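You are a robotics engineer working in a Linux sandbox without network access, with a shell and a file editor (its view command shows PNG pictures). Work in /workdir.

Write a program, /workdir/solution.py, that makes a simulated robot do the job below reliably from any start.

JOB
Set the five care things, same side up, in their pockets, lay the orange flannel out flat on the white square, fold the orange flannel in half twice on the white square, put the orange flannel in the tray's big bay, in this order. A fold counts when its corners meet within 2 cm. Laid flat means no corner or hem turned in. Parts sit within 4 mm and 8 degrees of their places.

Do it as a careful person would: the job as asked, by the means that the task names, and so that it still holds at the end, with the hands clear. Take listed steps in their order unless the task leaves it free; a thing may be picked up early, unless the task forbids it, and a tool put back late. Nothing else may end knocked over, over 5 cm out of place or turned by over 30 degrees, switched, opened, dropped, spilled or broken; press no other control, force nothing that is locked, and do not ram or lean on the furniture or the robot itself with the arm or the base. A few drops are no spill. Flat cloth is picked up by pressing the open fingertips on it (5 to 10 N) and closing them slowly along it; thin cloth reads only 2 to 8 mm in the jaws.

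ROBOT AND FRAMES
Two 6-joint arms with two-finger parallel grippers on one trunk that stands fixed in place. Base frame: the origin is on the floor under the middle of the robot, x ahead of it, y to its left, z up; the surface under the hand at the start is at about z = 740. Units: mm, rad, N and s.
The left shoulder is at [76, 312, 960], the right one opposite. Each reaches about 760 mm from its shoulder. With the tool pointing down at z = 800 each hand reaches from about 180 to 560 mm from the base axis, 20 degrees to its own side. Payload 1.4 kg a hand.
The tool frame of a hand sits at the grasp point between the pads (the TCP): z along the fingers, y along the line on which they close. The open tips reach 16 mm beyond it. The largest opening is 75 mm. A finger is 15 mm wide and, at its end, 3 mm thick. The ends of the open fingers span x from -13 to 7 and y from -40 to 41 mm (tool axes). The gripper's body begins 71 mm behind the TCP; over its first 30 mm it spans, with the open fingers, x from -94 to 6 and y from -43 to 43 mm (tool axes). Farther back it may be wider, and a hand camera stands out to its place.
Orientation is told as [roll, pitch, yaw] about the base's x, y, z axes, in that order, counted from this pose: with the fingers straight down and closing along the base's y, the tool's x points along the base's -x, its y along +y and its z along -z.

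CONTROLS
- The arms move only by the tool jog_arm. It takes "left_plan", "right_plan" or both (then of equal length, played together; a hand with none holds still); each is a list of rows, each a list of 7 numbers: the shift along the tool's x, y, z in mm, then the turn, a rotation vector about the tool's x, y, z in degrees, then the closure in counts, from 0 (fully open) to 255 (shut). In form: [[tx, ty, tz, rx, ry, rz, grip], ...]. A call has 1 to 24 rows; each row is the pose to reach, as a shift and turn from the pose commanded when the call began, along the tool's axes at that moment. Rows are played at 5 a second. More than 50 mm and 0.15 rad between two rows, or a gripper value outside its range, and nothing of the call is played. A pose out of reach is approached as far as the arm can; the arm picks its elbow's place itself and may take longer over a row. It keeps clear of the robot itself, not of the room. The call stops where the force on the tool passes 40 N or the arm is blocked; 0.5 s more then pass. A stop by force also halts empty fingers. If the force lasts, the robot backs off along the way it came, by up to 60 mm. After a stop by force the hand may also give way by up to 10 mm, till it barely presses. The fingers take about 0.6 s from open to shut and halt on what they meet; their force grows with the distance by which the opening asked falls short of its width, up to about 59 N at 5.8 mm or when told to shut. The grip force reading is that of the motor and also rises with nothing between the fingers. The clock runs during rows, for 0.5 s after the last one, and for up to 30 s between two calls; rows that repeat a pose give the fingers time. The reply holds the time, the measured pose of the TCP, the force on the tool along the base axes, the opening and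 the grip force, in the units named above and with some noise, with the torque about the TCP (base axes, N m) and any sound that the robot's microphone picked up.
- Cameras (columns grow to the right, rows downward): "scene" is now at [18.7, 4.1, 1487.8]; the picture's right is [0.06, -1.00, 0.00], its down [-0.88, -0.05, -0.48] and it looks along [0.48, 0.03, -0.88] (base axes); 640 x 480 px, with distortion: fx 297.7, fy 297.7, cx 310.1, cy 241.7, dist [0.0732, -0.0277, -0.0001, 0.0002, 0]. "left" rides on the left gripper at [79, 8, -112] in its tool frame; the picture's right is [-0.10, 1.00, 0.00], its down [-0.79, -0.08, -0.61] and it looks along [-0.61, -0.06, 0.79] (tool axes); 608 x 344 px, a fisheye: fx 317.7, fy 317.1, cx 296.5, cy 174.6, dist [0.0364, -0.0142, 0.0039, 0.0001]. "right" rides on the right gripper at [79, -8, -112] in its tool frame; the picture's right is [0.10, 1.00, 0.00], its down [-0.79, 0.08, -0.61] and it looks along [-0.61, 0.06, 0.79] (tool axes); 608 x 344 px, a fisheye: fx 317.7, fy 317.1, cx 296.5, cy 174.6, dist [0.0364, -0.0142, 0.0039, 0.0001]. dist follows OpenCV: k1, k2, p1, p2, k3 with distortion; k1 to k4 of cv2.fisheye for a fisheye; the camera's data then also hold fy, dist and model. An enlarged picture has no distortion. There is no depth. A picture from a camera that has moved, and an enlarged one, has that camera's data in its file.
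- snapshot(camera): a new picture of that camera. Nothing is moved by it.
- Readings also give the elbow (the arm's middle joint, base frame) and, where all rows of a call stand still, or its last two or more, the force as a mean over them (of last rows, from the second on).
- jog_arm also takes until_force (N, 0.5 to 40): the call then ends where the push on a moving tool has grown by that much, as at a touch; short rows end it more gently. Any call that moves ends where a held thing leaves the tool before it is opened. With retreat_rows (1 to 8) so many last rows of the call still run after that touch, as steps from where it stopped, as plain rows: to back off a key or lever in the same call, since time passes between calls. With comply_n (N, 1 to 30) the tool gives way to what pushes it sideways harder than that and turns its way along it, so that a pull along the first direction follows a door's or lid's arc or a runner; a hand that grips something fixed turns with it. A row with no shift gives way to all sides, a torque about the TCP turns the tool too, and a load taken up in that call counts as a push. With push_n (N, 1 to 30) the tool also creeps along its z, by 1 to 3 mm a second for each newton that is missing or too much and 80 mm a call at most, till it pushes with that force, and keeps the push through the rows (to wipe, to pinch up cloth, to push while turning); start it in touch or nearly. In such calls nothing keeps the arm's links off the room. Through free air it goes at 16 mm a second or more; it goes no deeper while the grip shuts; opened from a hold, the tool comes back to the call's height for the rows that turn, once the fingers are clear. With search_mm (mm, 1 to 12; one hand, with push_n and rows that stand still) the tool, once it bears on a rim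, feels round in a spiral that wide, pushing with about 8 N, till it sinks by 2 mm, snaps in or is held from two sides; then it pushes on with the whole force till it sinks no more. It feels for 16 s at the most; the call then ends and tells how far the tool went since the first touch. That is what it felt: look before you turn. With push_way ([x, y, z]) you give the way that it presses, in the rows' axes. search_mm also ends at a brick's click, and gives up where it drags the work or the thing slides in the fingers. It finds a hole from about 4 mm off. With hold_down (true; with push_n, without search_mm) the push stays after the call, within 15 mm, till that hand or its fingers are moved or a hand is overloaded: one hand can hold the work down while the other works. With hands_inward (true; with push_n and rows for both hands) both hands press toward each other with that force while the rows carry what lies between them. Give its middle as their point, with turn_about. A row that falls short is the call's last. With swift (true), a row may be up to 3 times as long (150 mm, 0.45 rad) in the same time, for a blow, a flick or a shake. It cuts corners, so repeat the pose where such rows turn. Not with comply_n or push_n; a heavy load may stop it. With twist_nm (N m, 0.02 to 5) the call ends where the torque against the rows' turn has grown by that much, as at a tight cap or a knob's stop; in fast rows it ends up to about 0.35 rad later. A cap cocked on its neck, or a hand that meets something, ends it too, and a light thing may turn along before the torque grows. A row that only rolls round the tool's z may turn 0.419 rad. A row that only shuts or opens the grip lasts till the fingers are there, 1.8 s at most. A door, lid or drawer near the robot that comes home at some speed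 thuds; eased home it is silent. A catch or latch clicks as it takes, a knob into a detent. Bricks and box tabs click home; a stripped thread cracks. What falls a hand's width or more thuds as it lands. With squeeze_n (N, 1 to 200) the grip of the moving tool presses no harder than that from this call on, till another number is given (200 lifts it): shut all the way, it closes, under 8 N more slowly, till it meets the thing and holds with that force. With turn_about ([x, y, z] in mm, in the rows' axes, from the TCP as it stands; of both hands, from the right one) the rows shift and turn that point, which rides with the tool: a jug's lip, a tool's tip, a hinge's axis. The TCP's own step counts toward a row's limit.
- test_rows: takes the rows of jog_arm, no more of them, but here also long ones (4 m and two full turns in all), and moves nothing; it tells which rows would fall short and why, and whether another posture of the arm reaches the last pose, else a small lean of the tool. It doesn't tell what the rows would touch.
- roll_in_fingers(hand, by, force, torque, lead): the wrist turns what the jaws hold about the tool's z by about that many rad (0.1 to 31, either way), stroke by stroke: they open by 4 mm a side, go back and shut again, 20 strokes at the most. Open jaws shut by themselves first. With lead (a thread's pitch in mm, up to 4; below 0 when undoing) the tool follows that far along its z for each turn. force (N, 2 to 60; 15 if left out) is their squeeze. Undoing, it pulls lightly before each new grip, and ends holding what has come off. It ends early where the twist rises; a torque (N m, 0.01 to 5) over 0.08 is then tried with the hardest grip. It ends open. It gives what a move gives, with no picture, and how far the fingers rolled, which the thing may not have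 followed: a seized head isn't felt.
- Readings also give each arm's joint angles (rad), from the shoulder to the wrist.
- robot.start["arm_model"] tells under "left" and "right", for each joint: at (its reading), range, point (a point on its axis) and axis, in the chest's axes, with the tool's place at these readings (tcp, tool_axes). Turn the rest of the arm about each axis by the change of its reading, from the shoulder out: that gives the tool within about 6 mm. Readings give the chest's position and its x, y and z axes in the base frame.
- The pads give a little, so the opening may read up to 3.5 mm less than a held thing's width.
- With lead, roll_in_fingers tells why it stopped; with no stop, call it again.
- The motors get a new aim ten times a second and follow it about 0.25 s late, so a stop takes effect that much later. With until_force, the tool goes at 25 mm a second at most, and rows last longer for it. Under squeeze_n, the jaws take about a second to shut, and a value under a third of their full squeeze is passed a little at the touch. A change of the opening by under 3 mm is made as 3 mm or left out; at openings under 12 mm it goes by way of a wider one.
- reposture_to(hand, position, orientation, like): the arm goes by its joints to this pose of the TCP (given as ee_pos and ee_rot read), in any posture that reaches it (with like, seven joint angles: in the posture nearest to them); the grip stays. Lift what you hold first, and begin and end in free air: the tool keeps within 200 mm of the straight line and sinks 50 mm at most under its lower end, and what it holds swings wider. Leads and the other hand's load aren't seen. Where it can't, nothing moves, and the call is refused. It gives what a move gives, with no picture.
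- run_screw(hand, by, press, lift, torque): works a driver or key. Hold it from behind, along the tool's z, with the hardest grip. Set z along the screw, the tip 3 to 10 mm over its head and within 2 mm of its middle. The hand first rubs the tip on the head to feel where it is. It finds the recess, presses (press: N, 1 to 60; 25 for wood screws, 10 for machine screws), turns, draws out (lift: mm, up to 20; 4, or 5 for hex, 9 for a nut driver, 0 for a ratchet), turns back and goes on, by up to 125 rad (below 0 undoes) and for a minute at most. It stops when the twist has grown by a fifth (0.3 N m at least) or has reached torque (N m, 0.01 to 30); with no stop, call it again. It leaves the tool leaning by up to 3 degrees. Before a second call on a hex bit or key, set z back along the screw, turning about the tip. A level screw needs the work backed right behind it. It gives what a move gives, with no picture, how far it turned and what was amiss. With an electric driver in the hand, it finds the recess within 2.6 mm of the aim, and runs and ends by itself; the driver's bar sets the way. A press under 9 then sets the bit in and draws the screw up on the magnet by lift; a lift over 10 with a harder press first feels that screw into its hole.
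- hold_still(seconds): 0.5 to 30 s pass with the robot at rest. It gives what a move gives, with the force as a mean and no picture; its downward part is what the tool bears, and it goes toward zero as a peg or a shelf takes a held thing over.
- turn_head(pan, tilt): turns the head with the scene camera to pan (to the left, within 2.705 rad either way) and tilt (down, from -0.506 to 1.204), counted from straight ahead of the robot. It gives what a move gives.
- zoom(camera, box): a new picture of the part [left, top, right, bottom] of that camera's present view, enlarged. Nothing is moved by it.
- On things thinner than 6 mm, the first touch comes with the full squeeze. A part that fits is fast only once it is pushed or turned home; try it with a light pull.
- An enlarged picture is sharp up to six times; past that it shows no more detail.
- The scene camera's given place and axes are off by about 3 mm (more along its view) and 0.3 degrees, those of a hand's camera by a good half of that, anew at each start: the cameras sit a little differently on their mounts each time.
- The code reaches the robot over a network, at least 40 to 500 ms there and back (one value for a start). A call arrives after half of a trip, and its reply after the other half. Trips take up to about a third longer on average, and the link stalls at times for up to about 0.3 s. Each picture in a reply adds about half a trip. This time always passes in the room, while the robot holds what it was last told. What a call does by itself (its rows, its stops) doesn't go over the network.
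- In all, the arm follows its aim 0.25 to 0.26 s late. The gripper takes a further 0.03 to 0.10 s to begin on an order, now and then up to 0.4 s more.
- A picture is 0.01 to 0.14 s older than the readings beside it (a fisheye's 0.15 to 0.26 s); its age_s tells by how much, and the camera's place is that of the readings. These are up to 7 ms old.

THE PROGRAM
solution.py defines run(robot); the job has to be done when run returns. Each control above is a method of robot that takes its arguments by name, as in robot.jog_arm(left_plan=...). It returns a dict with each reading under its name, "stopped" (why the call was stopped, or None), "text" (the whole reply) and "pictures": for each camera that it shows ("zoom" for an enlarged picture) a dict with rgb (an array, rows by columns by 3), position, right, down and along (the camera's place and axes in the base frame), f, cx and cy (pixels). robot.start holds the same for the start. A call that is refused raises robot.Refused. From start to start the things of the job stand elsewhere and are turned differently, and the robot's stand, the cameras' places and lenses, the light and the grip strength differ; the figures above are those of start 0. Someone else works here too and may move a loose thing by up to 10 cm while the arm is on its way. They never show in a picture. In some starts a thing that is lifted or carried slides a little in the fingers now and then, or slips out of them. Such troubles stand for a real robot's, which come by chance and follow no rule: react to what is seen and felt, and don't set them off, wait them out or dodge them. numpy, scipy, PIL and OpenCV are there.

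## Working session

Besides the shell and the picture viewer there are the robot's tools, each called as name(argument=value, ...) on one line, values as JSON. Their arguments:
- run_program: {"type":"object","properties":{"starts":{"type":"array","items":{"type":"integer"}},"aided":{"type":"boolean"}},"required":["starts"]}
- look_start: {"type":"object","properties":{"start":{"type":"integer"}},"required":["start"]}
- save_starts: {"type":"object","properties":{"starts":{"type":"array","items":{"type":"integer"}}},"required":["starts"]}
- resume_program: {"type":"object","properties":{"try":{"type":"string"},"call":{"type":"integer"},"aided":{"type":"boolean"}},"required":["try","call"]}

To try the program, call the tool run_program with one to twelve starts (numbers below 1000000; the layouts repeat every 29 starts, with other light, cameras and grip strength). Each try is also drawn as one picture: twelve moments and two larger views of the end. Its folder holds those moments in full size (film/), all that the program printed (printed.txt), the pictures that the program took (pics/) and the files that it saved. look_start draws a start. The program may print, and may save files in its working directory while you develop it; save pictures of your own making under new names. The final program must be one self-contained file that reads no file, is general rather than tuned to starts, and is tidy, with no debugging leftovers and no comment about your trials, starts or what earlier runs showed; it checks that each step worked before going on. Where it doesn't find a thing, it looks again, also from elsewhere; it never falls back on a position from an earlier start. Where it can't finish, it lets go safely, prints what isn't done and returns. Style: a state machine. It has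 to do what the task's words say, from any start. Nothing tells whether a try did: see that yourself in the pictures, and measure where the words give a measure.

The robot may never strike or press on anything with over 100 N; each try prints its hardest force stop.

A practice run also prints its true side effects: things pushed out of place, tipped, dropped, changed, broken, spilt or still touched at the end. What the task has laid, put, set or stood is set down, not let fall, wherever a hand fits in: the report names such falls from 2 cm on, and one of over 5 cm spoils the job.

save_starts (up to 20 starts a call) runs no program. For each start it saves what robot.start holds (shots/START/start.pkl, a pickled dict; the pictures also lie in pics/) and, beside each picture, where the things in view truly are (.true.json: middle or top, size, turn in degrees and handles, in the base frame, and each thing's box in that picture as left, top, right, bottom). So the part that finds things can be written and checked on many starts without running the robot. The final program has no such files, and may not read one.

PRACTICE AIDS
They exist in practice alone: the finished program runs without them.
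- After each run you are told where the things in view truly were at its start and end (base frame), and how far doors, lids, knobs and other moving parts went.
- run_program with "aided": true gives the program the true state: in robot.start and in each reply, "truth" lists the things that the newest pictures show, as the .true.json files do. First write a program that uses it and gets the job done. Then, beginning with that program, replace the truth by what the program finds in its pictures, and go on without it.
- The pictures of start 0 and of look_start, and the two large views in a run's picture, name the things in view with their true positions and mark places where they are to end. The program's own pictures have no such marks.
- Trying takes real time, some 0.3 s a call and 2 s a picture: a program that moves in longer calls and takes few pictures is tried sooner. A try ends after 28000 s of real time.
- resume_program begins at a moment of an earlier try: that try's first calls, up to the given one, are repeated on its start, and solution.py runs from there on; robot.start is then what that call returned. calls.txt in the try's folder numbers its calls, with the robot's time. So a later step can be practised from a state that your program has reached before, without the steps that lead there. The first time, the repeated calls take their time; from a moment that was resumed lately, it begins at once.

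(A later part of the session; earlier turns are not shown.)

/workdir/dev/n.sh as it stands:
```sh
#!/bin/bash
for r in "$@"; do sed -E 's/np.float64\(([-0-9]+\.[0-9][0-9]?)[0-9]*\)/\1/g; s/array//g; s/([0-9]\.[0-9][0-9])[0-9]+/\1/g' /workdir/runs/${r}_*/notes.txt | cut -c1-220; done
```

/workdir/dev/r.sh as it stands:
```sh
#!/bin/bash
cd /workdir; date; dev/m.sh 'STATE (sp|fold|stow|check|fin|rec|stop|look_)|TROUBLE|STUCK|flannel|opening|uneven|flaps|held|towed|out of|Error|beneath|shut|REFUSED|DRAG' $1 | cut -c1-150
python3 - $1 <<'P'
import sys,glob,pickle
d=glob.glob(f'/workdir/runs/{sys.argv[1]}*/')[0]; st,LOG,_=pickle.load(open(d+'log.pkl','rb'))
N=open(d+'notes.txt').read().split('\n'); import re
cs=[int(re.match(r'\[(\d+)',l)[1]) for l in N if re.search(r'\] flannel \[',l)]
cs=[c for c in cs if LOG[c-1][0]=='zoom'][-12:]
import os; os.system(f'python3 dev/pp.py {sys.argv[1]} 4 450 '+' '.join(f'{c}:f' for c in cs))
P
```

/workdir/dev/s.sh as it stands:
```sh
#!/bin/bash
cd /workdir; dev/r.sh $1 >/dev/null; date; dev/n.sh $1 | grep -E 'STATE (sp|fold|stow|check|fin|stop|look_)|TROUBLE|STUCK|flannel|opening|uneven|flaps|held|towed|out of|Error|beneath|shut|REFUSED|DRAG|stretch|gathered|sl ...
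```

```bash
cd /workdir; dev/n.sh 164 | cut -c1-260; dev/s.sh 164
```

```text
[0] resumed 163_start164/ck_fold_again.pkl 0.0
[0] STATE examine 603.1
[2] flannel [[317.0, 37.0], [441.0, 31.0], [441.0, 285.0], [316.0, 294.0]] [128, -2, 127, -5, 79, 65] 177 TRUE1 gaps [-2, -4] [1, -2] at [[441.0, 37.0, 741.0], [437.0, 293.0, 741.0]]
[2] STATE fold_again 603.1
[2] swing 0 1 -1.0 -0.92 [392.0, 211.23, 740.0]
[6] pressed None (([-0.72, -0.49, -2.17]), ([-0.52,  0.01,  3.61])) (([-1.54,  1.10 , 10.60]), ([ 0.24, -0.32,  6.16]))
[9] STATE examine 630.4
[16] flannel [[268.0, 158.0], [521.0, 146.0], [529.0, 269.0], [278.0, 282.0]] [-1, 129, 1, 127, 72, 78] 179 TRUE1 gaps [-3, 2] [-3, -2] at [[264.0, 161.0, 741.0], [522.0, 150.0, 741.0]]
[16] STATE fold_again 643.7
[19] sight left [0.97, -1.84, 2.27] [-0.18, 0.16, -0.17] 0.72 463
[21] pressed None (([-0.14, -0.16,  1.88]), ([-1.18,  0.47,  1.97]))
[21] borne [-1.18, 0.47, 1.97] [0.02, -0.1, 0.04]
[22] borne [-3.9, 1.0, 8.1] [0.01, -0.27, 0.05]
[23] borne [-4.5, 1.5, 9.9] [0.02, -0.3, 0.06]
[24] borne [-4.0, 1.6, 11.4] [0.02, -0.37, 0.05]
[25] borne [-4.4, 2.1, 13.7] [-0.05, -0.38, 0.09]
[27] gathered 47.9 [482.56, 170.07, 739.21] [3.8, 1.6, 14.4] None
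[30] pressed None (([-0.93,  0.53,  8.98]), ([-2.2, -1.8,  3.3]))
[31] opening 0.0 2.5 [-14.0, -14.0, 1.0, 2.0, 2.0, 2.0, 2.5, 2.0, 2.5, 2.5, 2.5, 2.0, 1.5, 1.0, 0.5, 0.5, 0.0, -0.5, -0.5] 27.15
[31] borne [2.8, 1.71, 12.39] [-0.01, 0.23, -0.04]
[32] borne [3.1, 2.1, 12.0] [-0.07, 0.22, -0.07]
[33] borne [1.2, 1.4, 13.7] [0.0, 0.27, -0.04]
[34] borne [2.1, 0.7, 13.9] [-0.04, 0.25, -0.07]
[35] borne [-0.5, 2.0, 16.6] [0.01, 0.22, -0.11]
[36] gathered 41.7 [480.84, 170.36, 738.33] [2.0, 1.6, 16.3] None
[37] opening 4.0 7.64 [-14.0, -14.0, 2.0, 2.0, 2.5, 2.5, 3.0, 3.0, 4.0, 5.5, 8.5, 8.0, 4.0, 1.5, 0.5, 0.0, 0.0, -0.5, -0.5] 25.84
[38] slid None 8.92 1.12 -1.32 [-2.45, -3.43, 2.75]
[39] slid None 8.92 0.03 -1.69 [-2.38, -4.37, 3.25]
[39] borne [1.37, 2.53, 16.99] [-0.06, -0.06, 0.05]
[40] gathered 59.6 [479.02, 169.76, 739.32] [-5.0, 3.4, 18.9] None
[41] slid None 8.92 -0.44 -1.06 [-2.58, -6.94, 4.25]
[44] slid None 8.92 3.39 6.16 [-5.5, -2.57, 3.64]
[45] bite 12.0
[46] slid None 8.92 -0.57 0.25 [-2.09, -6.04, 4.71]
[48] shut right 10.9 53.5 None
[51] shut right 3.1 48.5 None
[55] flannel [[276.0, 154.0], [507.0, 160.0], [537.0, 270.0], [281.0, 279.0]] [20, 139, -4, 126, 70, 101] 175 TRUE1 gaps [-1, 1] [10, -14] at [[271.0, 156.0, 741.0], [507.0, 171.0, 755.0]]
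[57] pressed None (([ 0.94, -0.27, -3.50]), ([-3.08, -0.97,  2.15]))
[58] slid None -2.96 -1.13 0.51 [1.19, 4.45, 2.77]
[60] shut left 2.5 53.2 None
[61] flaps 124.67 27.45 [31.16, 18.83] true [[-224.0, -55.0], [-225.0, -54.0], [21.0, -42.0], [11.0, -28.0]]
[61] page right 0.0 0.0 0
[61] page right 0.1 0.0 0
[61] page left 0.0 0.1 0
[61] page left 0.25 0.9 0.1
[63] beneath 0.39 3.1
[64] TROUBLE one of the flannel's hems was missed
[64] STATE recover 727.8
[66] raise left 4.0 [1.42, 0.67, -1.45]
[67] raise left -0.5 [2.7, 2.3, -1.4]
[68] snap TRUE1 gaps [-1, 1] [9, -14] at [[276.0, 157.0, 742.0], [505.0, 181.0, 755.0]]
[70] snap TRUE1 gaps [-1, 1] [9, -14] at [[276.0, 157.0, 742.0], [505.0, 181.0, 755.0]]
[71] raise right 2.7 [4.21, 3.29, -0.67]
[72] raise right 2.25 [1.2, 2.1, -1.2]
[73] raise right -0.71 [3.6, 2.4, -2.5]
[74] snap TRUE1 gaps [-1, 1] [13, -10] at [[276.0, 157.0, 742.0], [503.0, 177.0, 756.0]]
[76] snap TRUE1 gaps [-1, 1] [1, -1] at [[276.0, 157.0, 742.0], [528.0, 168.0, 745.0]]
[76] STATE examine 740.2
[83] flannel [[279.0, 155.0], [534.0, 165.0], [537.0, 282.0], [280.0, 280.0]] [-3, 135, -5, 127, 69, 78] 179 TRUE1 gaps [-1, 1] [1, -1] at [[276.0, 157.0, 742.0], [528.0, 168.0, 745.0]]
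[83] STATE fold_again 752.3
[86] sight left [0.85, -1.26, 2.31] [-0.09, -0.01, -0.11] 0.71 478
[88] pressed None (([0.09, 0.52, 2.68]), ([-0.35,  0.07,  1.24]))
[89] pressed None (([ 0.38, -0.53,  2.39]), ([-1.5 ,  0.85,  4.71]))
[89] borne [-1.5, 0.85, 4.71] [0.06, -0.17, 0.05]
[90] borne [-2.0, 1.7, 5.0] [0.07, -0.12, 0.03]
[91] borne [-1.8, 0.6, 8.4] [0.05, -0.23, 0.06]
[92] borne [-3.5, 2.0, 11.4] [0.01, -0.37, 0.09]
[93] borne [-3.3, 2.6, 13.4] [-0.01, -0.41, 0.08]
[95] gathered 47.9 [488.7, 187.26, 738.98] [2.7, 4.1, 15.5] None
[98] pressed None (([-0.75,  0.72,  9.58]), ([-2.26, -2.32,  3.43]))
[99] opening 3.0 7.82 [-14.0, 6.0, 4.0, 3.5, 3.5, 3.0, 2.5, 3.0, 4.0, 6.5, 9.0, 7.5, 3.0, 1.0, 0.5, 0.0, 0.0, 0.0, -0.5] 22.32
[100] slid None 9.64 0.96 -2.5 [-2.09, -4.34, 3.86]
[101] slid None 9.64 0.94 -3.76 [-2.08, -4.33, 3.68]
[101] borne [1.66, 3.37, 15.11] [-0.02, 0.19, -0.11]
[102] borne [0.3, 2.9, 14.7] [-0.07, 0.15, -0.06]
[103] borne [0.1, 2.4, 17.8] [-0.04, 0.18, -0.12]
[104] gathered 59.9 [489.36, 187.85, 738.95] [-5.0, 1.7, 17.4] None
[105] slid None 9.64 0.1 -3.58 [-2.25, -6.67, 4.83]
[108] slid None 9.64 2.67 3.66 [-4.81, -4.33, 4.12]
[109] bite 12.0
[110] slid None 9.64 1.01 -2.4 [-2.13, -5.19, 4.18]
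[112] shut right 2.5 45.5 None
[116] flannel [[296.0, 147.0], [551.0, 187.0], [538.0, 305.0], [283.0, 272.0]] [-7, 133, -5, 127, 68, 75] 178 TRUE1 gaps [-1, 0] [17, -11] at [[292.0, 150.0, 741.0], [527.0, 196.0, 741.0]]
[116] TROUBLE the left hand does not reach [515. 328. 785.]
[116] STATE recover 807.0
[118] raise right 2.58 [3.74, 3.47, -0.67]
[119] raise right 2.49 [1.0, 0.4, -0.5]
[120] raise right 1.63 [3.2, 3.0, -2.2]
[121] raise right -3.67 [3.1, 2.2, -2.2]
[122] snap TRUE1 gaps [-1, 0] [15, -6] at [[292.0, 150.0, 741.0], [529.0, 192.0, 741.0]]
[124] snap TRUE1 gaps [-1, 0] [18, -6] at [[292.0, 150.0, 741.0], [527.0, 192.0, 741.0]]
[124] STATE examine 816.0
[131] flannel [[296.0, 147.0], [551.0, 185.0], [538.0, 304.0], [284.0, 272.0]] [-5, 132, -5, 127, 68, 75] 179 TRUE1 gaps [-1, 0] [18, -6] at [[292.0, 150.0, 741.0], [527.0, 192.0, 741.0]]
[131] STATE fold_again 828.2
[131] swing 4 0 -1.0 -0.92 [392.0, 211.23, 740.0]
[135] pressed None (([-0.98, -1.28, -2.00]), ([-1.22, -0.16,  3.29])) (([ 2.49 ,  5.24, 16.94]), ([-1.11, -1.8 ,  6.26]))
[137] STATE examine 850.0
[144] flannel [[279.0, 160.0], [531.0, 163.0], [540.0, 279.0], [280.0, 285.0]] [0, 135, -8, 127, 69, 77] 178 TRUE1 gaps [-2, 0] [19, -8] at [[276.0, 162.0, 742.0], [506.0, 172.0, 741.0]]
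[144] STATE fold_again 863.4
[147] sight left [0.86, -0.03, 1.67] [-0.08, 0.04, 0.09] 0.66 463
[149] pressed None (([-0.30, -0.23,  2.31]), ([-0.58, -0.07,  0.96]))
[150] pressed None (([-0.32, -1.10,  2.24]), ([-1.02,  0.69,  4.62]))
[150] borne [-1.02, 0.69, 4.62] [0.04, -0.12, 0.01]
[151] borne [-1.8, -0.2, 5.4] [0.06, -0.14, 0.03]
[152] borne [-4.2, 0.0, 8.9] [0.01, -0.27, 0.02]
[153] borne [-4.1, 0.1, 13.0] [0.01, -0.37, 0.05]
[154] borne [-5.4, 1.4, 15.7] [-0.03, -0.46, 0.06]
[156] gathered 47.6 [493.91, 185.39, 738.75] [3.0, 1.5, 16.6] None
[159] pressed None (([-0.81,  0.32,  9.31]), ([-2.26, -2.39,  3.4 ]))
[160] opening 10.0 9.77 [-14.0, -14.0, -14.0, -14.0, -14.0, -14.0, 8.5, 11.0, 7.5, 6.5, 7.0, 9.0, 12.0, 7.0, 1.5, 0.5, 0.0, 0.0, 0.0] 26.52
[161] slid None 9.37 -0.31 -1.92 [-2.25, -2.69, 2.48]
[162] slid None 9.37 -0.4 -3.41 [-1.97, -4.33, 3.91]
[162] borne [1.21, 1.84, 15.5] [-0.09, 0.17, -0.09]
[163] borne [-0.2, 1.0, 16.0] [-0.05, 0.13, -0.08]
[164] borne [1.7, 0.8, 17.9] [-0.03, 0.2, -0.1]
[165] borne [-1.7, 0.3, 19.2] [-0.02, 0.05, -0.11]
[166] borne [-0.9, 2.3, 21.0] [-0.07, 0.04, -0.11]
[167] gathered 59.6 [492.27, 185.73, 738.17] [-6.4, 2.6, 22.9] None
[168] slid None 9.37 -0.58 -3.73 [-2.36, -4.81, 4.22]
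[171] slid None 9.37 2.12 4.82 [-5.23, -3.08, 3.88]
[172] bite 17.0
[174] shut right 2.5 49.0 None
[178] flannel [[282.0, 158.0], [514.0, 168.0], [538.0, 287.0], [284.0, 284.0]] [20, 131, -2, 127, 70, 99] 177 TRUE1 gaps [-1, 0] [16, -15] at [[279.0, 161.0, 742.0], [517.0, 186.0, 740.0]]
[180] pressed None (([-0.18, -0.31, -2.41]), ([-2.88, -0.67,  2.49]))
[181] slid None -1.96 0.54 -0.02 [0.74, 3.65, 1.6]
[183] shut left 2.5 53.0 None
[184] flaps 125.14 16.85 [28.86, 17.4] true [[-229.0, -36.0], [-230.0, -36.0], [25.0, -25.0], [9.0, -10.0]]
[184] page right 0.0 0.0 0
[184] page right 0.0 0.0 0.1
[184] page left 0.0 0.1 0
[184] page left 0.2 1.0 0.1
[186] beneath 0.15 2.5
[188] held [-4.83, -4.86, -5.95] [-7.0, 8.02, -6.28]
[190] snap TRUE2 max 35 rel [-1, 1] [6, 3] [16, 26] at [282.0, 162.0, 741.0]
[191] raise right 6.93 [1.07, 2.11, -0.08]
[192] raise right 5.98 [1.3, 2.1, -1.8]
[193] raise right 0.84 [0.9, 1.3, -1.3]
[194] snap TRUE2 max 34 rel [-2, 1] [14, 1] [16, 20] at [282.0, 161.0, 741.0]
[196] snap TRUE2 max 33 rel [-2, 1] [14, 1] [16, 20] at [282.0, 161.0, 741.0]
[197] raise left 5.28 [1.12, -0.32, -0.82]
[198] raise left 1.07 [-0.3, -0.3, -1.1]
[199] raise left -1.74 [-0.6, -0.1, -2.2]
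[200] snap TRUE2 max 32 rel [-2, 1] [14, -1] [17, 18] at [271.0, 170.0, 741.0]
[202] snap TRUE2 max 27 rel [-2, 1] [14, -2] [15, 15] at [271.0, 170.0, 741.0]
[202] STATE examine 958.4
[209] flannel [[273.0, 168.0], [398.0, 169.0], [381.0, 285.0], [276.0, 294.0]] [127, 134, 147, 126, 198, 181] 121 TRUE2 max 27 rel [-2, 1] [14, -2] [15, 15] at [271.0, 170.0, 741.0]
[209] STATE stow 973.7
[209] checkpoint stow 209
[210] tray [459.95, -111.16] 172.99 0.9
[210] tow -0.8 12
[213] sight left [0.83, 3.01, 0.06] [0.07, -0.21, 0.45] 0.64 595
[215] pressed None (([-0.34, -1.15,  5.22]), ([-0.52,  0.76,  3.52]))
[215] borne [-0.52, 0.76, 3.52] [0.01, 0.15, -0.06]
[216] borne [-0.1, 1.1, 8.4] [0.06, 0.2, -0.07]
[217] borne [-1.4, 2.7, 12.8] [0.03, 0.33, -0.13]
[218] borne [-1.1, 3.6, 13.7] [0.03, 0.34, -0.13]
[219] borne [-0.8, 5.2, 20.6] [0.05, 0.48, -0.13]
[220] gathered 47.6 [320.69, 188.37, 743.34] [-3.1, 1.9, 13.5] None
[223] pressed None (([-1.05,  0.39, 11.76]), ([-1.48, -2.75,  3.82]))
[224] opening 1.0 3.59 [0.0, 0.0, 0.5, 1.5, 2.0, 2.0, 2.0, 2.5, 3.5, 3.5, 3.5, 3.5, 0.5, 1.5, 1.0, 0.0, -1.0, 1.0, 8.0] 26.99
[224] borne [-3.66, 2.31, 13.82] [-0.02, -0.02, 0.04]
[225] borne [-2.6, 1.6, 16.4] [-0.04, -0.05, 0.06]
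[226] gathered 40.6 [323.35, 188.16, 743.14] [-3.4, 2.3, 17.2] None
[227] opening 0.0 2.95 [0.0, 0.0, 0.5, 0.5, 2.0, 2.0, 2.0, 2.0, 2.5, 3.0, 3.5, 0.0, 1.5, 1.5, 0.0, -0.5, -1.0, 3.0, 9.0] 26.86
[227] borne [-3.4, 2.3, 17.2] [-0.03, 0.05, 0.06]
[228] gathered 59.9 [327.71, 186.42, 744.65] [1.1, 2.8, 13.6] None
[230] TROUBLE the flannel's hems did not rise
[230] STATE recover 1008.6
[231] raise right 3.01 [-1.14, -2.22, 3.1]
[232] raise right 1.9 [0.3, 0.2, -1.6]
[233] raise right -1.18 [0.7, 0.1, -2.0]
[234] snap TRUE2 max 19 rel [2, 1] [16, -4] [13, 8] at [282.0, 163.0, 741.0]
[236] snap TRUE2 max 19 rel [2, 1] [16, -4] [13, 8] at [282.0, 163.0, 741.0]
[236] STATE examine 1013.8
[243] flannel [[286.0, 161.0], [403.0, 165.0], [386.0, 280.0], [279.0, 286.0]] [135, 135, 145, 127, 201, 183] 122 TRUE2 max 19 rel [2, 1] [16, -4] [13, 8] at [282.0, 163.0, 741.0]
[243] STATE stow 1027.3
[244] tray [459.96, -111.21] 172.98 0.9
[244] tow -0.8 12
[247] sight left [0.85, 1.28, 0.36] [0.09, -0.21, 0.42] 0.65 602
[249] pressed None (([-1.60, -0.12,  5.06]), ([-1.29,  0.93,  3.81]))
[249] borne [-1.29, 0.93, 3.81] [0.03, 0.15, -0.03]
[250] borne [-1.1, 0.5, 6.9] [0.02, 0.2, -0.05]
[251] borne [-1.5, 3.3, 12.5] [0.04, 0.24, -0.06]
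[252] borne [-1.8, 4.2, 16.9] [0.01, 0.34, -0.13]
[253] borne [-1.4, 5.1, 19.5] [0.04, 0.39, -0.1]
[254] gathered 48.2 [336.66, 180.13, 743.11] [-3.6, 2.6, 16.5] None
[257] pressed None (([-1.65 ,  0.92, 11.15]), ([-0.43, -3.68,  4.34]))
[258] opening 5.0 5.05 [1.0, 0.5, 0.0, 0.0, -0.5, -0.5, 0.5, 2.5, 3.5, 4.0, 5.0, 6.0, 4.0, 2.0, 1.5, 3.5, 1.5, 0.0, 0.5] 28.13
[258] borne [-3.29, 2.31, 15.48] [-0.01, -0.01, 0.08]
[259] borne [-2.7, 3.2, 17.7] [0.0, -0.01, 0.07]
[260] gathered 41.2 [342.15, 178.58, 742.98] [-3.4, 1.2, 16.8] None
[261] opening 4.0 7.68 [2.5, 1.5, 0.5, 0.0, -0.5, 0.0, 0.5, 1.5, 4.5, 8.5, 7.0, 8.5, 6.5, 4.5, 4.5, 3.0, 0.0, 1.0, 5.0] 25.75
[262] slid None 11.13 1.62 -1.81 [0.71, -4.93, 4.56]
[263] slid None 11.13 -3.32 -0.79 [-1.03, -16.03, 6.21]
[263] borne [-2.29, 7.19, 14.78] [-0.82, 0.21, 0.28]
[264] borne [-2.5, 7.7, 19.3] [-0.75, 0.17, 0.24]
[265] gathered 59.6 [347.51, 178.67, 744.74] [1.7, 3.2, 16.0] None
[266] slid None 11.13 -2.63 -0.3 [-1.22, -13.78, 6.77]
[269] slid None 11.13 2.85 -9.1 [4.04, -2.33, 2.6]
[270] bite 0.0
[271] slid None 11.13 2.15 -1.44 [-0.19, -4.3, 3.82]
[273] shut right 4.2 34.7 None
[278] beneath 0.7 3.9
[278] TROUBLE a layer of the flannel was missed
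[278] STATE recover 1085.3
[280] raise right 3.43 [0.96, 1.77, -1.82]
[281] raise right -0.73 [1.4, 1.7, -1.8]
[282] snap TRUE2 max 24 rel [0, 7] [13, 0] [7, 3] at [276.0, 199.0, 742.0]
[284] snap TRUE2 max 21 rel [-1, 8] [15, -5] [7, -1] at [276.0, 199.0, 741.0]
[284] STATE examine 1092.2
[289] flannel [[279.0, 197.0], [404.0, 199.0], [390.0, 312.0], [287.0, 324.0]] [127, 138, 149, 125, 197, 186] 123 TRUE2 max 21 rel [-1, 8] [15, -5] [7, -1] at [276.0, 199.0, 741.0]
[289] STATE stow 1099.9
[290] tray [459.95, -111.21] 172.98 0.9
[290] tow -0.8 12
[293] sight left [0.66, 2.43, 0.65] [-0.06, -0.09, 0.33] 0.65 603
[295] pressed None (([-1.05, -0.32,  4.32]), ([-0.27,  0.93,  3.18]))
[295] borne [-0.27, 0.93, 3.18] [0.07, 0.28, -0.07]
[296] borne [0.6, 5.0, 17.5] [0.07, 0.45, -0.16]
[297] borne [0.8, 4.2, 17.2] [0.01, 0.43, -0.21]
[298] borne [-0.2, 5.3, 20.6] [0.04, 0.48, -0.14]
[299] gathered 48.7 [321.46, 213.36, 742.98] [-4.8, 3.9, 16.2] None
[302] pressed None (([-1.27,  0.96, 12.51]), ([-1.21, -3.14,  3.94]))
[303] opening 12.0 4.77 [-1.0, -0.5, 0.0, 0.0, 0.5, 1.5, 2.5, 2.5, 2.5, 3.0, 3.5, 4.5, 5.0, 4.5, 3.5, 1.0, 0.5, 3.5, 7.0] 29.65
[303] borne [-3.45, 2.96, 15.42] [-0.01, -0.05, 0.08]
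[304] borne [-4.2, 2.9, 18.3] [0.01, -0.08, 0.07]
[305] borne [-4.5, 4.0, 20.3] [-0.01, -0.19, 0.13]
[306] gathered 42.3 [324.07, 212.62, 742.39] [-4.4, 4.3, 23.7] None
[307] opening 10.0 4.86 [-1.0, -0.5, 0.0, 0.0, 0.5, 1.0, 2.0, 2.5, 2.5, 3.0, 3.5, 4.5, 5.5, 6.0, 4.5, 1.5, 0.5, 4.5, 9.0] 28.09
[307] borne [-4.4, 4.3, 23.7] [-0.04, -0.06, 0.05]
[308] gathered 59.4 [327.02, 211.05, 743.25] [2.0, 4.7, 18.2] None
[310] TROUBLE the flannel's hems did not rise
[310] STATE recover 1134.6
[310] STATE examine 1134.6
[317] flannel [[290.0, 192.0], [406.0, 192.0], [395.0, 304.0], [290.0, 316.0]] [136, 139, 146, 128, 203, 186] 120 TRUE2 max 18 rel [0, 6] [14, -5] [2, -1] at [287.0, 194.0, 741.0]
[317] STATE stow 1148.7
[318] tray [459.96, -111.21] 172.99 0.9
[318] tow -0.8 12
[321] sight left [0.69, 2.04, 0.66] [0.01, -0.07, 0.4] 0.68 555
[323] pressed None (([-1.02,  0.25,  4.01]), ([-0.2 ,  1.05,  3.5 ]))
[323] borne [-0.2, 1.05, 3.5] [0.07, 0.13, -0.06]
[324] borne [-0.2, 3.4, 15.3] [0.05, 0.34, -0.12]
[325] borne [-0.1, 5.7, 22.3] [0.06, 0.42, -0.12]
[326] borne [-1.7, 6.0, 22.1] [0.05, 0.27, -0.07]
[327] borne [-0.9, 6.1, 24.3] [0.0, 0.22, -0.08]
[328] gathered 47.9 [335.31, 208.04, 742.39] [-4.2, 4.1, 18.7] None
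[331] pressed None (([-0.32,  0.03, 11.89]), ([-1.34, -2.95,  3.48]))
[332] opening 7.0 5.05 [0.5, 0.0, 0.0, 0.0, 0.0, 0.0, 0.5, 1.0, 2.0, 4.0, 4.5, 5.0, 5.5, 3.5, 3.5, 2.5, 2.5, 5.5, 8.0] 27.38
[332] borne [-3.18, 3.35, 17.81] [-0.01, -0.1, 0.05]
[333] borne [-5.1, 4.1, 22.5] [0.0, -0.18, 0.12]
< truncated lines 251-276 >
...] stopped in row 6 (left hand): the held thing left the tool; the commanded pose is now the measured one
[367] pressed None (([ 2.13,  0.91, 12.23]), ([-0.09, -3.47,  3.91]))
[368] opening 13.0 4.68 [-1.0, -0.5, -0.5, 0.0, 0.0, 0.5, 1.5, 2.0, 2.0, 3.0, 3.5, 3.5, 4.5, 5.5, 3.0, 3.0, 3.5, 2.5, 2.5] 29.17
[368] borne [-0.7, 1.91, 6.37] [0.01, -0.06, 0.04]
[369] borne [-3.0, 0.8, 8.9] [0.0, -0.08, 0.05]
[370] borne [-2.5, 2.9, 14.4] [0.02, -0.12, 0.07]
[371] borne [-3.4, 4.8, 19.5] [-0.03, -0.24, 0.04]
[372] borne [-2.9, 4.8, 21.6] [-0.05, -0.24, 0.07]
[374] gathered 42.0 [350.32, 203.37, 741.33] [-2.7, 5.3, 21.4] None
[375] opening 10.0 3.91 [-1.0, -0.5, 0.0, 0.0, 0.5, 1.0, 1.5, 2.0, 2.0, 3.0, 3.0, 3.5, 4.5, 4.5, 1.5, 4.5, 3.5, 2.5, 6.5] 26.69
[375] borne [-2.7, 5.3, 21.4] [-0.07, -0.06, -0.01]
[376] borne [-2.9, 5.6, 23.8] [-0.01, -0.07, -0.01]
[377] gathered 59.9 [349.31, 202.03, 741.66] [3.3, 3.8, 17.5] None
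[379] TROUBLE the flannel's hems did not rise
[379] STATE recover 1244.2
[380] raise right 3.0 [0.34, -2.75, 3.13]
[381] raise right 2.07 [1.8, -0.4, -1.1]
[382] raise right -0.28 [1.7, 0.0, -1.7]
[383] snap TRUE2 max 18 rel [-3, 7] [8, -7] [-3, -3] at [304.0, 189.0, 741.0]
[385] snap TRUE2 max 18 rel [-3, 7] [8, -7] [-3, -3] at [304.0, 189.0, 741.0]
[385] STATE examine 1249.4
[392] flannel [[306.0, 186.0], [409.0, 182.0], [410.0, 293.0], [307.0, 313.0]] [149, 141, 147, 125, 207, 190] 120 TRUE2 max 18 rel [-3, 7] [8, -7] [-3, -3] at [304.0, 189.0, 741.0]
[392] STATE stow 1262.7
[393] tray [459.95, -111.17] 172.98 0.9
[393] tow -0.8 12
[396] sight left [0.42, 1.02, 0.28] [0.07, -0.06, 0.38] 0.69 576
[398] pressed None (([-1.09,  0.96,  3.77]), ([-0.04,  0.35,  1.87]))
[398] borne [-0.04, 0.35, 1.87] [0.03, 0.0, -0.03]
[399] borne [-1.6, 3.4, 13.8] [0.01, 0.06, -0.02]
[400] borne [-2.2, 5.0, 19.1] [0.0, -0.1, 0.03]
[401] borne [-2.1, 6.4, 22.1] [-0.03, -0.13, 0.05]
[402] borne [-3.3, 7.5, 25.4] [-0.05, -0.29, 0.06]
[403] gathered 47.9 [344.32, 201.48, 741.52] [-3.0, 5.2, 17.7] None
[406] pressed None (([-0.65,  1.31, 11.84]), ([-1.  , -2.93,  4.17]))
[407] opening 7.0 3.77 [0.5, 0.0, 0.5, 0.0, 0.0, 0.0, 0.0, 0.5, 3.0, 3.0, 3.5, 4.0, 4.0, 3.5, 7.0, 5.5, 3.5, 7.0, 10.0] 25.56
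[407] borne [-2.69, 4.34, 18.14] [-0.03, -0.08, 0.06]
[408] borne [-3.9, 3.9, 22.4] [-0.01, -0.16, 0.06]
[409] borne [-4.2, 5.2, 23.9] [-0.05, -0.21, 0.03]
[410] gathered 40.9 [347.23, 200.05, 741.37] [-2.8, 4.4, 21.4] None
[411] opening 6.0 3.36 [0.0, 0.0, 0.5, 0.5, 0.0, 0.0, -0.5, 0.0, 1.5, 2.5, 3.0, 3.5, 2.0, 3.0, 6.5, 4.5, 6.0, 8.5, 11.0] 25.48
[411] borne [-2.8, 4.4, 21.4] [-0.05, -0.06, 0.09]
[412] borne [-4.1, 4.9, 22.0] [-0.02, -0.05, 0.05]
[413] borne [-3.3, 4.7, 26.0] [-0.07, -0.11, 0.06]
[414] gathered 59.6 [348.24, 199.08, 741.14] [2.4, 3.1, 21.2] None
[416] TROUBLE the flannel's hems did not rise
[416] STATE recover 1299.8
[417] raise right 3.0 [-0.71, -2.38, 3.44]
[418] raise right 1.67 [0.9, 1.2, -1.5]
[419] raise right -0.39 [-0.4, 0.8, -2.4]
[420] snap TRUE2 max 17 rel [-5, 5] [6, -7] [-7, -2] at [316.0, 184.0, 741.0]
[422] snap TRUE2 max 17 rel [-5, 5] [6, -7] [-7, -2] at [316.0, 184.0, 741.0]
[422] STATE examine 1305.0
[429] flannel [[314.0, 182.0], [416.0, 177.0], [415.0, 289.0], [296.0, 295.0]] [150, 140, 133, 137, 209, 188] 120 TRUE2 max 17 rel [-5, 5] [6, -7] [-7, -2] at [316.0, 184.0, 741.0]
[429] STATE stow 1318.5
[430] tray [459.96, -111.21] 172.98 0.9
[430] tow -0.8 12
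[433] sight left [-0.32, -0.16, 0.2] [0.07, -0.05, 0.2] 0.71 541
[435] pressed None (([-0.52, -0.68,  3.11]), ([-0.35,  0.51,  2.89]))
[435] borne [-0.35, 0.51, 2.89] [0.09, 0.17, -0.08]
[436] borne [0.3, 3.4, 15.4] [0.02, 0.26, -0.09]
[437] borne [-2.8, 4.9, 20.0] [0.07, 0.24, -0.08]
[438] borne [-1.8, 5.1, 21.5] [0.07, 0.22, -0.07]
[439] borne [-1.4, 4.2, 22.2] [0.03, 0.13, -0.06]
[441] gathered 48.2 [356.25, 196.65, 740.72] [-4.4, 5.3, 20.8] None
[444] pressed None (([-1.32,  0.70, 11.19]), ([-1.27, -3.76,  4.12]))
[445] opening 9.0 4.86 [-0.5, 0.0, 0.5, 0.0, 0.0, 0.0, 0.0, 0.5, 1.5, 2.5, 3.5, 4.5, 6.0, 1.5, 4.0, 7.5, 4.5, 5.5, 8.5] 26.86
[445] borne [-3.3, 4.27, 20.79] [-0.06, 0.0, 0.1]
[446] borne [-4.4, 4.5, 24.2] [0.0, -0.11, 0.03]
[447] gathered 41.2 [359.35, 195.3, 740.85] [-1.5, 5.4, 23.0] None
[448] opening 6.0 2.95 [-1.5, -1.0, 0.0, 0.0, 0.5, 0.5, 0.0, 0.0, 0.5, 1.5, 2.5, 3.5, 1.5, 3.5, 6.5, 4.0, 5.5, 7.5, 10.5] 26.41
[448] borne [-1.5, 5.4, 23.0] [-0.06, 0.1, 0.03]
[449] borne [-4.7, 4.1, 25.6] [-0.02, 0.0, 0.02]
[450] gathered 59.6 [363.33, 194.43, 741.71] [2.5, 4.0, 18.9] None
[452] TROUBLE the flannel's hems did not rise
[452] STATE recover 1355.2
[453] raise right 3.0 [-0.81, -2.79, 3.1]
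[454] raise right 1.97 [0.9, -0.1, -0.2]
[455] raise right 0.14 [1.9, 1.2, -2.1]
[456] snap TRUE2 max 19 rel [-9, 3] [5, -10] [-9, -5] at [327.0, 183.0, 741.0]
[458] snap TRUE2 max 19 rel [-9, 3] [5, -10] [-9, -5] at [327.0, 183.0, 741.0]
[458] STATE examine 1360.4
[464] flannel [[322.0, 179.0], [411.0, 164.0], [422.0, 288.0], [302.0, 290.0]] [162, 128, 131, 138, 208, 190] 120 TRUE2 max 19 rel [-9, 3] [5, -10] [-9, -5] at [327.0, 183.0, 741.0]
[464] STUCK the folds have come out of shape
[464] STATE stop 1372.7
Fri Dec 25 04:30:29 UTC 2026
[2] flannel [[317.0, 37.0], [441.0, 31.0], [441.0, 285.0], [316.0, 294.0]] [128, -2, 127, -5, 79, 65] 177 TRUE1 gaps [-2, -4] [1, -2] at [[441.0, 37.0, 741.0], [437.0, 293.0, 741.0]]
[2] STATE fold_again 603.1
[16] flannel [[268.0, 158.0], [521.0, 146.0], [529.0, 269.0], [278.0, 282.0]] [-1, 129, 1, 127, 72, 78] 179 TRUE1 gaps [-3, 2] [-3, -2] at [[264.0, 161.0, 741.0], [522.0, 150.0, 741.0]]
[16] STATE fold_again 643.7
[27] gathered 47.9 [482.56, 170.07, 739.21] [3.8, 1.6, 14.4] None
[31] opening 0.0 2.5 [-14.0, -14.0, 1.0, 2.0, 2.0, 2.0, 2.5, 2.0, 2.5, 2.5, 2.5, 2.0, 1.5, 1.0, 0.5, 0.5, 0.0, -0.5, -0.5] 27.15
[36] gathered 41.7 [480.84, 170.36, 738.33] [2.0, 1.6, 16.3] None
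[37] opening 4.0 7.64 [-14.0, -14.0, 2.0, 2.0, 2.5, 2.5, 3.0, 3.0, 4.0, 5.5, 8.5, 8.0, 4.0, 1.5, 0.5, 0.0, 0.0, -0.5, -0.5] 25.84
[38] slid None 8.92 1.12 -1.32 [-2.45, -3.43, 2.75]
[39] slid None 8.92 0.03 -1.69 [-2.38, -4.37, 3.25]
[40] gathered 59.6 [479.02, 169.76, 739.32] [-5.0, 3.4, 18.9] None
[41] slid None 8.92 -0.44 -1.06 [-2.58, -6.94, 4.25]
[44] slid None 8.92 3.39 6.16 [-5.5, -2.57, 3.64]
[46] slid None 8.92 -0.57 0.25 [-2.09, -6.04, 4.71]
[48] shut right 10.9 53.5 None
[51] shut right 3.1 48.5 None
[55] flannel [[276.0, 154.0], [507.0, 160.0], [537.0, 270.0], [281.0, 279.0]] [20, 139, -4, 126, 70, 101] 175 TRUE1 gaps [-1, 1] [10, -14] at [[271.0, 156.0, 741.0], [507.0, 171.0, 755.0]]
[58] slid None -2.96 -1.13 0.51 [1.19, 4.45, 2.77]
[60] shut left 2.5 53.2 None
[61] flaps 124.67 27.45 [31.16, 18.83] true [[-224.0, -55.0], [-225.0, -54.0], [21.0, -42.0], [11.0, -28.0]]
[63] beneath 0.39 3.1
[64] TROUBLE one of the flannel's hems was missed
[83] flannel [[279.0, 155.0], [534.0, 165.0], [537.0, 282.0], [280.0, 280.0]] [-3, 135, -5, 127, 69, 78] 179 TRUE1 gaps [-1, 1] [1, -1] at [[276.0, 157.0, 742.0], [528.0, 168.0, 745.0]]
[83] STATE fold_again 752.3
[95] gathered 47.9 [488.7, 187.26, 738.98] [2.7, 4.1, 15.5] None
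[99] opening 3.0 7.82 [-14.0, 6.0, 4.0, 3.5, 3.5, 3.0, 2.5, 3.0, 4.0, 6.5, 9.0, 7.5, 3.0, 1.0, 0.5, 0.0, 0.0, 0.0, -0.5] 22.32
[100] slid None 9.64 0.96 -2.5 [-2.09, -4.34, 3.86]
[101] slid None 9.64 0.94 -3.76 [-2.08, -4.33, 3.68]
[104] gathered 59.9 [489.36, 187.85, 738.95] [-5.0, 1.7, 17.4] None
[105] slid None 9.64 0.1 -3.58 [-2.25, -6.67, 4.83]
[108] slid None 9.64 2.67 3.66 [-4.81, -4.33, 4.12]
[110] slid None 9.64 1.01 -2.4 [-2.13, -5.19, 4.18]
[112] shut right 2.5 45.5 None
[116] flannel [[296.0, 147.0], [551.0, 187.0], [538.0, 305.0], [283.0, 272.0]] [-7, 133, -5, 127, 68, 75] 178 TRUE1 gaps [-1, 0] [17, -11] at [[292.0, 150.0, 741.0], [527.0, 196.0, 741.0]]
[116] TROUBLE the left hand does not reach [515. 328. 785.]
[131] flannel [[296.0, 147.0], [551.0, 185.0], [538.0, 304.0], [284.0, 272.0]] [-5, 132, -5, 127, 68, 75] 179 TRUE1 gaps [-1, 0] [18, -6] at [[292.0, 150.0, 741.0], [527.0, 192.0, 741.0]]
[131] STATE fold_again 828.2
[144] flannel [[279.0, 160.0], [531.0, 163.0], [540.0, 279.0], [280.0, 285.0]] [0, 135, -8, 127, 69, 77] 178 TRUE1 gaps [-2, 0] [19, -8] at [[276.0, 162.0, 742.0], [506.0, 172.0, 741.0]]
[144] STATE fold_again 863.4
[156] gathered 47.6 [493.91, 185.39, 738.75] [3.0, 1.5, 16.6] None
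[160] opening 10.0 9.77 [-14.0, -14.0, -14.0, -14.0, -14.0, -14.0, 8.5, 11.0, 7.5, 6.5, 7.0, 9.0, 12.0, 7.0, 1.5, 0.5, 0.0, 0.0, 0.0] 26.52
[161] slid None 9.37 -0.31 -1.92 [-2.25, -2.69, 2.48]
[162] slid None 9.37 -0.4 -3.41 [-1.97, -4.33, 3.91]
[167] gathered 59.6 [492.27, 185.73, 738.17] [-6.4, 2.6, 22.9] None
[168] slid None 9.37 -0.58 -3.73 [-2.36, -4.81, 4.22]
[171] slid None 9.37 2.12 4.82 [-5.23, -3.08, 3.88]
[174] shut right 2.5 49.0 None
[178] flannel [[282.0, 158.0], [514.0, 168.0], [538.0, 287.0], [284.0, 284.0]] [20, 131, -2, 127, 70, 99] 177 TRUE1 gaps [-1, 0] [16, -15] at [[279.0, 161.0, 742.0], [517.0, 186.0, 740.0]]
[181] slid None -1.96 0.54 -0.02 [0.74, 3.65, 1.6]
[183] shut left 2.5 53.0 None
[184] flaps 125.14 16.85 [28.86, 17.4] true [[-229.0, -36.0], [-230.0, -36.0], [25.0, -25.0], [9.0, -10.0]]
[186] beneath 0.15 2.5
[188] held [-4.83, -4.86, -5.95] [-7.0, 8.02, -6.28]
[209] flannel [[273.0, 168.0], [398.0, 169.0], [381.0, 285.0], [276.0, 294.0]] [127, 134, 147, 126, 198, 181] 121 TRUE2 max 27 rel [-2, 1] [14, -2] [15, 15] at [271.0, 170.0, 741.0]
[209] STATE stow 973.7
[220] gathered 47.6 [320.69, 188.37, 743.34] [-3.1, 1.9, 13.5] None
[224] opening 1.0 3.59 [0.0, 0.0, 0.5, 1.5, 2.0, 2.0, 2.0, 2.5, 3.5, 3.5, 3.5, 3.5, 0.5, 1.5, 1.0, 0.0, -1.0, 1.0, 8.0] 26.99
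[226] gathered 40.6 [323.35, 188.16, 743.14] [-3.4, 2.3, 17.2] None
[227] opening 0.0 2.95 [0.0, 0.0, 0.5, 0.5, 2.0, 2.0, 2.0, 2.0, 2.5, 3.0, 3.5, 0.0, 1.5, 1.5, 0.0, -0.5, -1.0, 3.0, 9.0] 26.86
[228] gathered 59.9 [327.71, 186.42, 744.65] [1.1, 2.8, 13.6] None
[230] TROUBLE the flannel's hems did not rise
[243] flannel [[286.0, 161.0], [403.0, 165.0], [386.0, 280.0], [279.0, 286.0]] [135, 135, 145, 127, 201, 183] 122 TRUE2 max 19 rel [2, 1] [16, -4] [13, 8] at [282.0, 163.0, 741.0]
[243] STATE stow 1027.3
[254] gathered 48.2 [336.66, 180.13, 743.11] [-3.6, 2.6, 16.5] None
[258] opening 5.0 5.05 [1.0, 0.5, 0.0, 0.0, -0.5, -0.5, 0.5, 2.5, 3.5, 4.0, 5.0, 6.0, 4.0, 2.0, 1.5, 3.5, 1.5, 0.0, 0.5] 28.13
[260] gathered 41.2 [342.15, 178.58, 742.98] [-3.4, 1.2, 16.8] None
[261] opening 4.0 7.68 [2.5, 1.5, 0.5, 0.0, -0.5, 0.0, 0.5, 1.5, 4.5, 8.5, 7.0, 8.5, 6.5, 4.5, 4.5, 3.0, 0.0, 1.0, 5.0] 25.75
[262] slid None 11.13 1.62 -1.81 [0.71, -4.93, 4.56]
[263] slid None 11.13 -3.32 -0.79 [-1.03, -16.03, 6.21]
[265] gathered 59.6 [347.51, 178.67, 744.74] [1.7, 3.2, 16.0] None
[266] slid None 11.13 -2.63 -0.3 [-1.22, -13.78, 6.77]
[269] slid None 11.13 2.85 -9.1 [4.04, -2.33, 2.6]
[271] slid None 11.13 2.15 -1.44 [-0.19, -4.3, 3.82]
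[273] shut right 4.2 34.7 None
[278] beneath 0.7 3.9
[278] TROUBLE a layer of the flannel was missed
[289] flannel [[279.0, 197.0], [404.0, 199.0], [390.0, 312.0], [287.0, 324.0]] [127, 138, 149, 125, 197, 186] 123 TRUE2 max 21 rel [-1, 8] [15, -5] [7, -1] at [276.0, 199.0, 741.0]
[289] STATE stow 1099.9
[299] gathered 48.7 [321.46, 213.36, 742.98] [-4.8, 3.9, 16.2] None
[303] opening 12.0 4.77 [-1.0, -0.5, 0.0, 0.0, 0.5, 1.5, 2.5, 2.5, 2.5, 3.0, 3.5, 4.5, 5.0, 4.5, 3.5, 1.0, 0.5, 3.5, 7.0] 29.65
[306] gathered 42.3 [324.07, 212.62, 742.39] [-4.4, 4.3, 23.7] None
[307] opening 10.0 4.86 [-1.0, -0.5, 0.0, 0.0, 0.5, 1.0, 2.0, 2.5, 2.5, 3.0, 3.5, 4.5, 5.5, 6.0, 4.5, 1.5, 0.5, 4.5, 9.0] 28.09
[308] gathered 59.4 [327.02, 211.05, 743.25] [2.0, 4.7, 18.2] None
[310] TROUBLE the flannel's hems did not rise
[317] flannel [[290.0, 192.0], [406.0, 192.0], [395.0, 304.0], [290.0, 316.0]] [136, 139, 146, 128, 203, 186] 120 TRUE2 max 18 rel [0, 6] [14, -5] [2, -1] at [287.0, 194.0, 741.0]
[317] STATE stow 1148.7
[328] gathered 47.9 [335.31, 208.04, 742.39] [-4.2, 4.1, 18.7] None
[332] opening 7.0 5.05 [0.5, 0.0, 0.0, 0.0, 0.0, 0.0, 0.5, 1.0, 2.0, 4.0, 4.5, 5.0, 5.5, 3.5, 3.5, 2.5, 2.5, 5.5, 8.0] 27.38
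[335] gathered 40.9 [338.1, 207.06, 741.63] [-2.8, 3.7, 21.2] None
[336] opening 2.0 3.32 [1.5, 0.5, 0.0, 0.0, 0.0, 0.0, 0.5, 0.5, 1.5, 3.0, 3.5, 1.5, 3.0, 4.5, 2.5, 1.5, 4.5, 7.5, 9.0] 26.43
[338] gathered 60.2 [340.93, 206.15, 741.96] [2.8, 4.2, 21.8] None
[340] TROUBLE the flannel's hems did not rise
[353] flannel [[302.0, 188.0], [409.0, 187.0], [402.0, 301.0], [288.0, 303.0]] [145, 139, 138, 136, 206, 189] 121 TRUE2 max 18 rel [-2, 7] [11, -6] [-1, -2] at [299.0, 191.0, 741.0]
[353] STATE stow 1204.0
[364] gathered 48.7 [347.85, 203.42, 743.47] [-0.4, 3.0, 8.5] stopped in row 6 (left hand): the held thing left the tool; the commanded pose is now the measured one
[368] opening 13.0 4.68 [-1.0, -0.5, -0.5, 0.0, 0.0, 0.5, 1.5, 2.0, 2.0, 3.0, 3.5, 3.5, 4.5, 5.5, 3.0, 3.0, 3.5, 2.5, 2.5] 29.17
[374] gathered 42.0 [350.32, 203.37, 741.33] [-2.7, 5.3, 21.4] None
[375] opening 10.0 3.91 [-1.0, -0.5, 0.0, 0.0, 0.5, 1.0, 1.5, 2.0, 2.0, 3.0, 3.0, 3.5, 4.5, 4.5, 1.5, 4.5, 3.5, 2.5, 6.5] 26.69
[377] gathered 59.9 [349.31, 202.03, 741.66] [3.3, 3.8, 17.5] None
[379] TROUBLE the flannel's hems did not rise
[392] flannel [[306.0, 186.0], [409.0, 182.0], [410.0, 293.0], [307.0, 313.0]] [149, 141, 147, 125, 207, 190] 120 TRUE2 max 18 rel [-3, 7] [8, -7] [-3, -3] at [304.0, 189.0, 741.0]
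[392] STATE stow 1262.7
[403] gathered 47.9 [344.32, 201.48, 741.52] [-3.0, 5.2, 17.7] None
[407] opening 7.0 3.77 [0.5, 0.0, 0.5, 0.0, 0.0, 0.0, 0.0, 0.5, 3.0, 3.0, 3.5, 4.0, 4.0, 3.5, 7.0, 5.5, 3.5, 7.0, 10.0] 25.56
[410] gathered 40.9 [347.23, 200.05, 741.37] [-2.8, 4.4, 21.4] None
[411] opening 6.0 3.36 [0.0, 0.0, 0.5, 0.5, 0.0, 0.0, -0.5, 0.0, 1.5, 2.5, 3.0, 3.5, 2.0, 3.0, 6.5, 4.5, 6.0, 8.5, 11.0] 25.48
[414] gathered 59.6 [348.24, 199.08, 741.14] [2.4, 3.1, 21.2] None
[416] TROUBLE the flannel's hems did not rise
[429] flannel [[314.0, 182.0], [416.0, 177.0], [415.0, 289.0], [296.0, 295.0]] [150, 140, 133, 137, 209, 188] 120 TRUE2 max 17 rel [-5, 5] [6, -7] [-7, -2] at [316.0, 184.0, 741.0]
[429] STATE stow 1318.5
[441] gathered 48.2 [356.25, 196.65, 740.72] [-4.4, 5.3, 20.8] None
[445] opening 9.0 4.86 [-0.5, 0.0, 0.5, 0.0, 0.0, 0.0, 0.0, 0.5, 1.5, 2.5, 3.5, 4.5, 6.0, 1.5, 4.0, 7.5, 4.5, 5.5, 8.5] 26.86
[447] gathered 41.2 [359.35, 195.3, 740.85] [-1.5, 5.4, 23.0] None
[448] opening 6.0 2.95 [-1.5, -1.0, 0.0, 0.0, 0.5, 0.5, 0.0, 0.0, 0.5, 1.5, 2.5, 3.5, 1.5, 3.5, 6.5, 4.0, 5.5, 7.5, 10.5] 26.41
[450] gathered 59.6 [363.33, 194.43, 741.71] [2.5, 4.0, 18.9] None
[452] TROUBLE the flannel's hems did not rise
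[464] flannel [[322.0, 179.0], [411.0, 164.0], [422.0, 288.0], [302.0, 290.0]] [162, 128, 131, 138, 208, 190] 120 TRUE2 max 19 rel [-9, 3] [5, -10] [-9, -5] at [327.0, 183.0, 741.0]
[464] STUCK the folds have come out of shape
[464] STATE stop 1372.7
04:00:42 solution.py 04:19:19 ck_stow.pkl 04:29:37 log.pkl 
```

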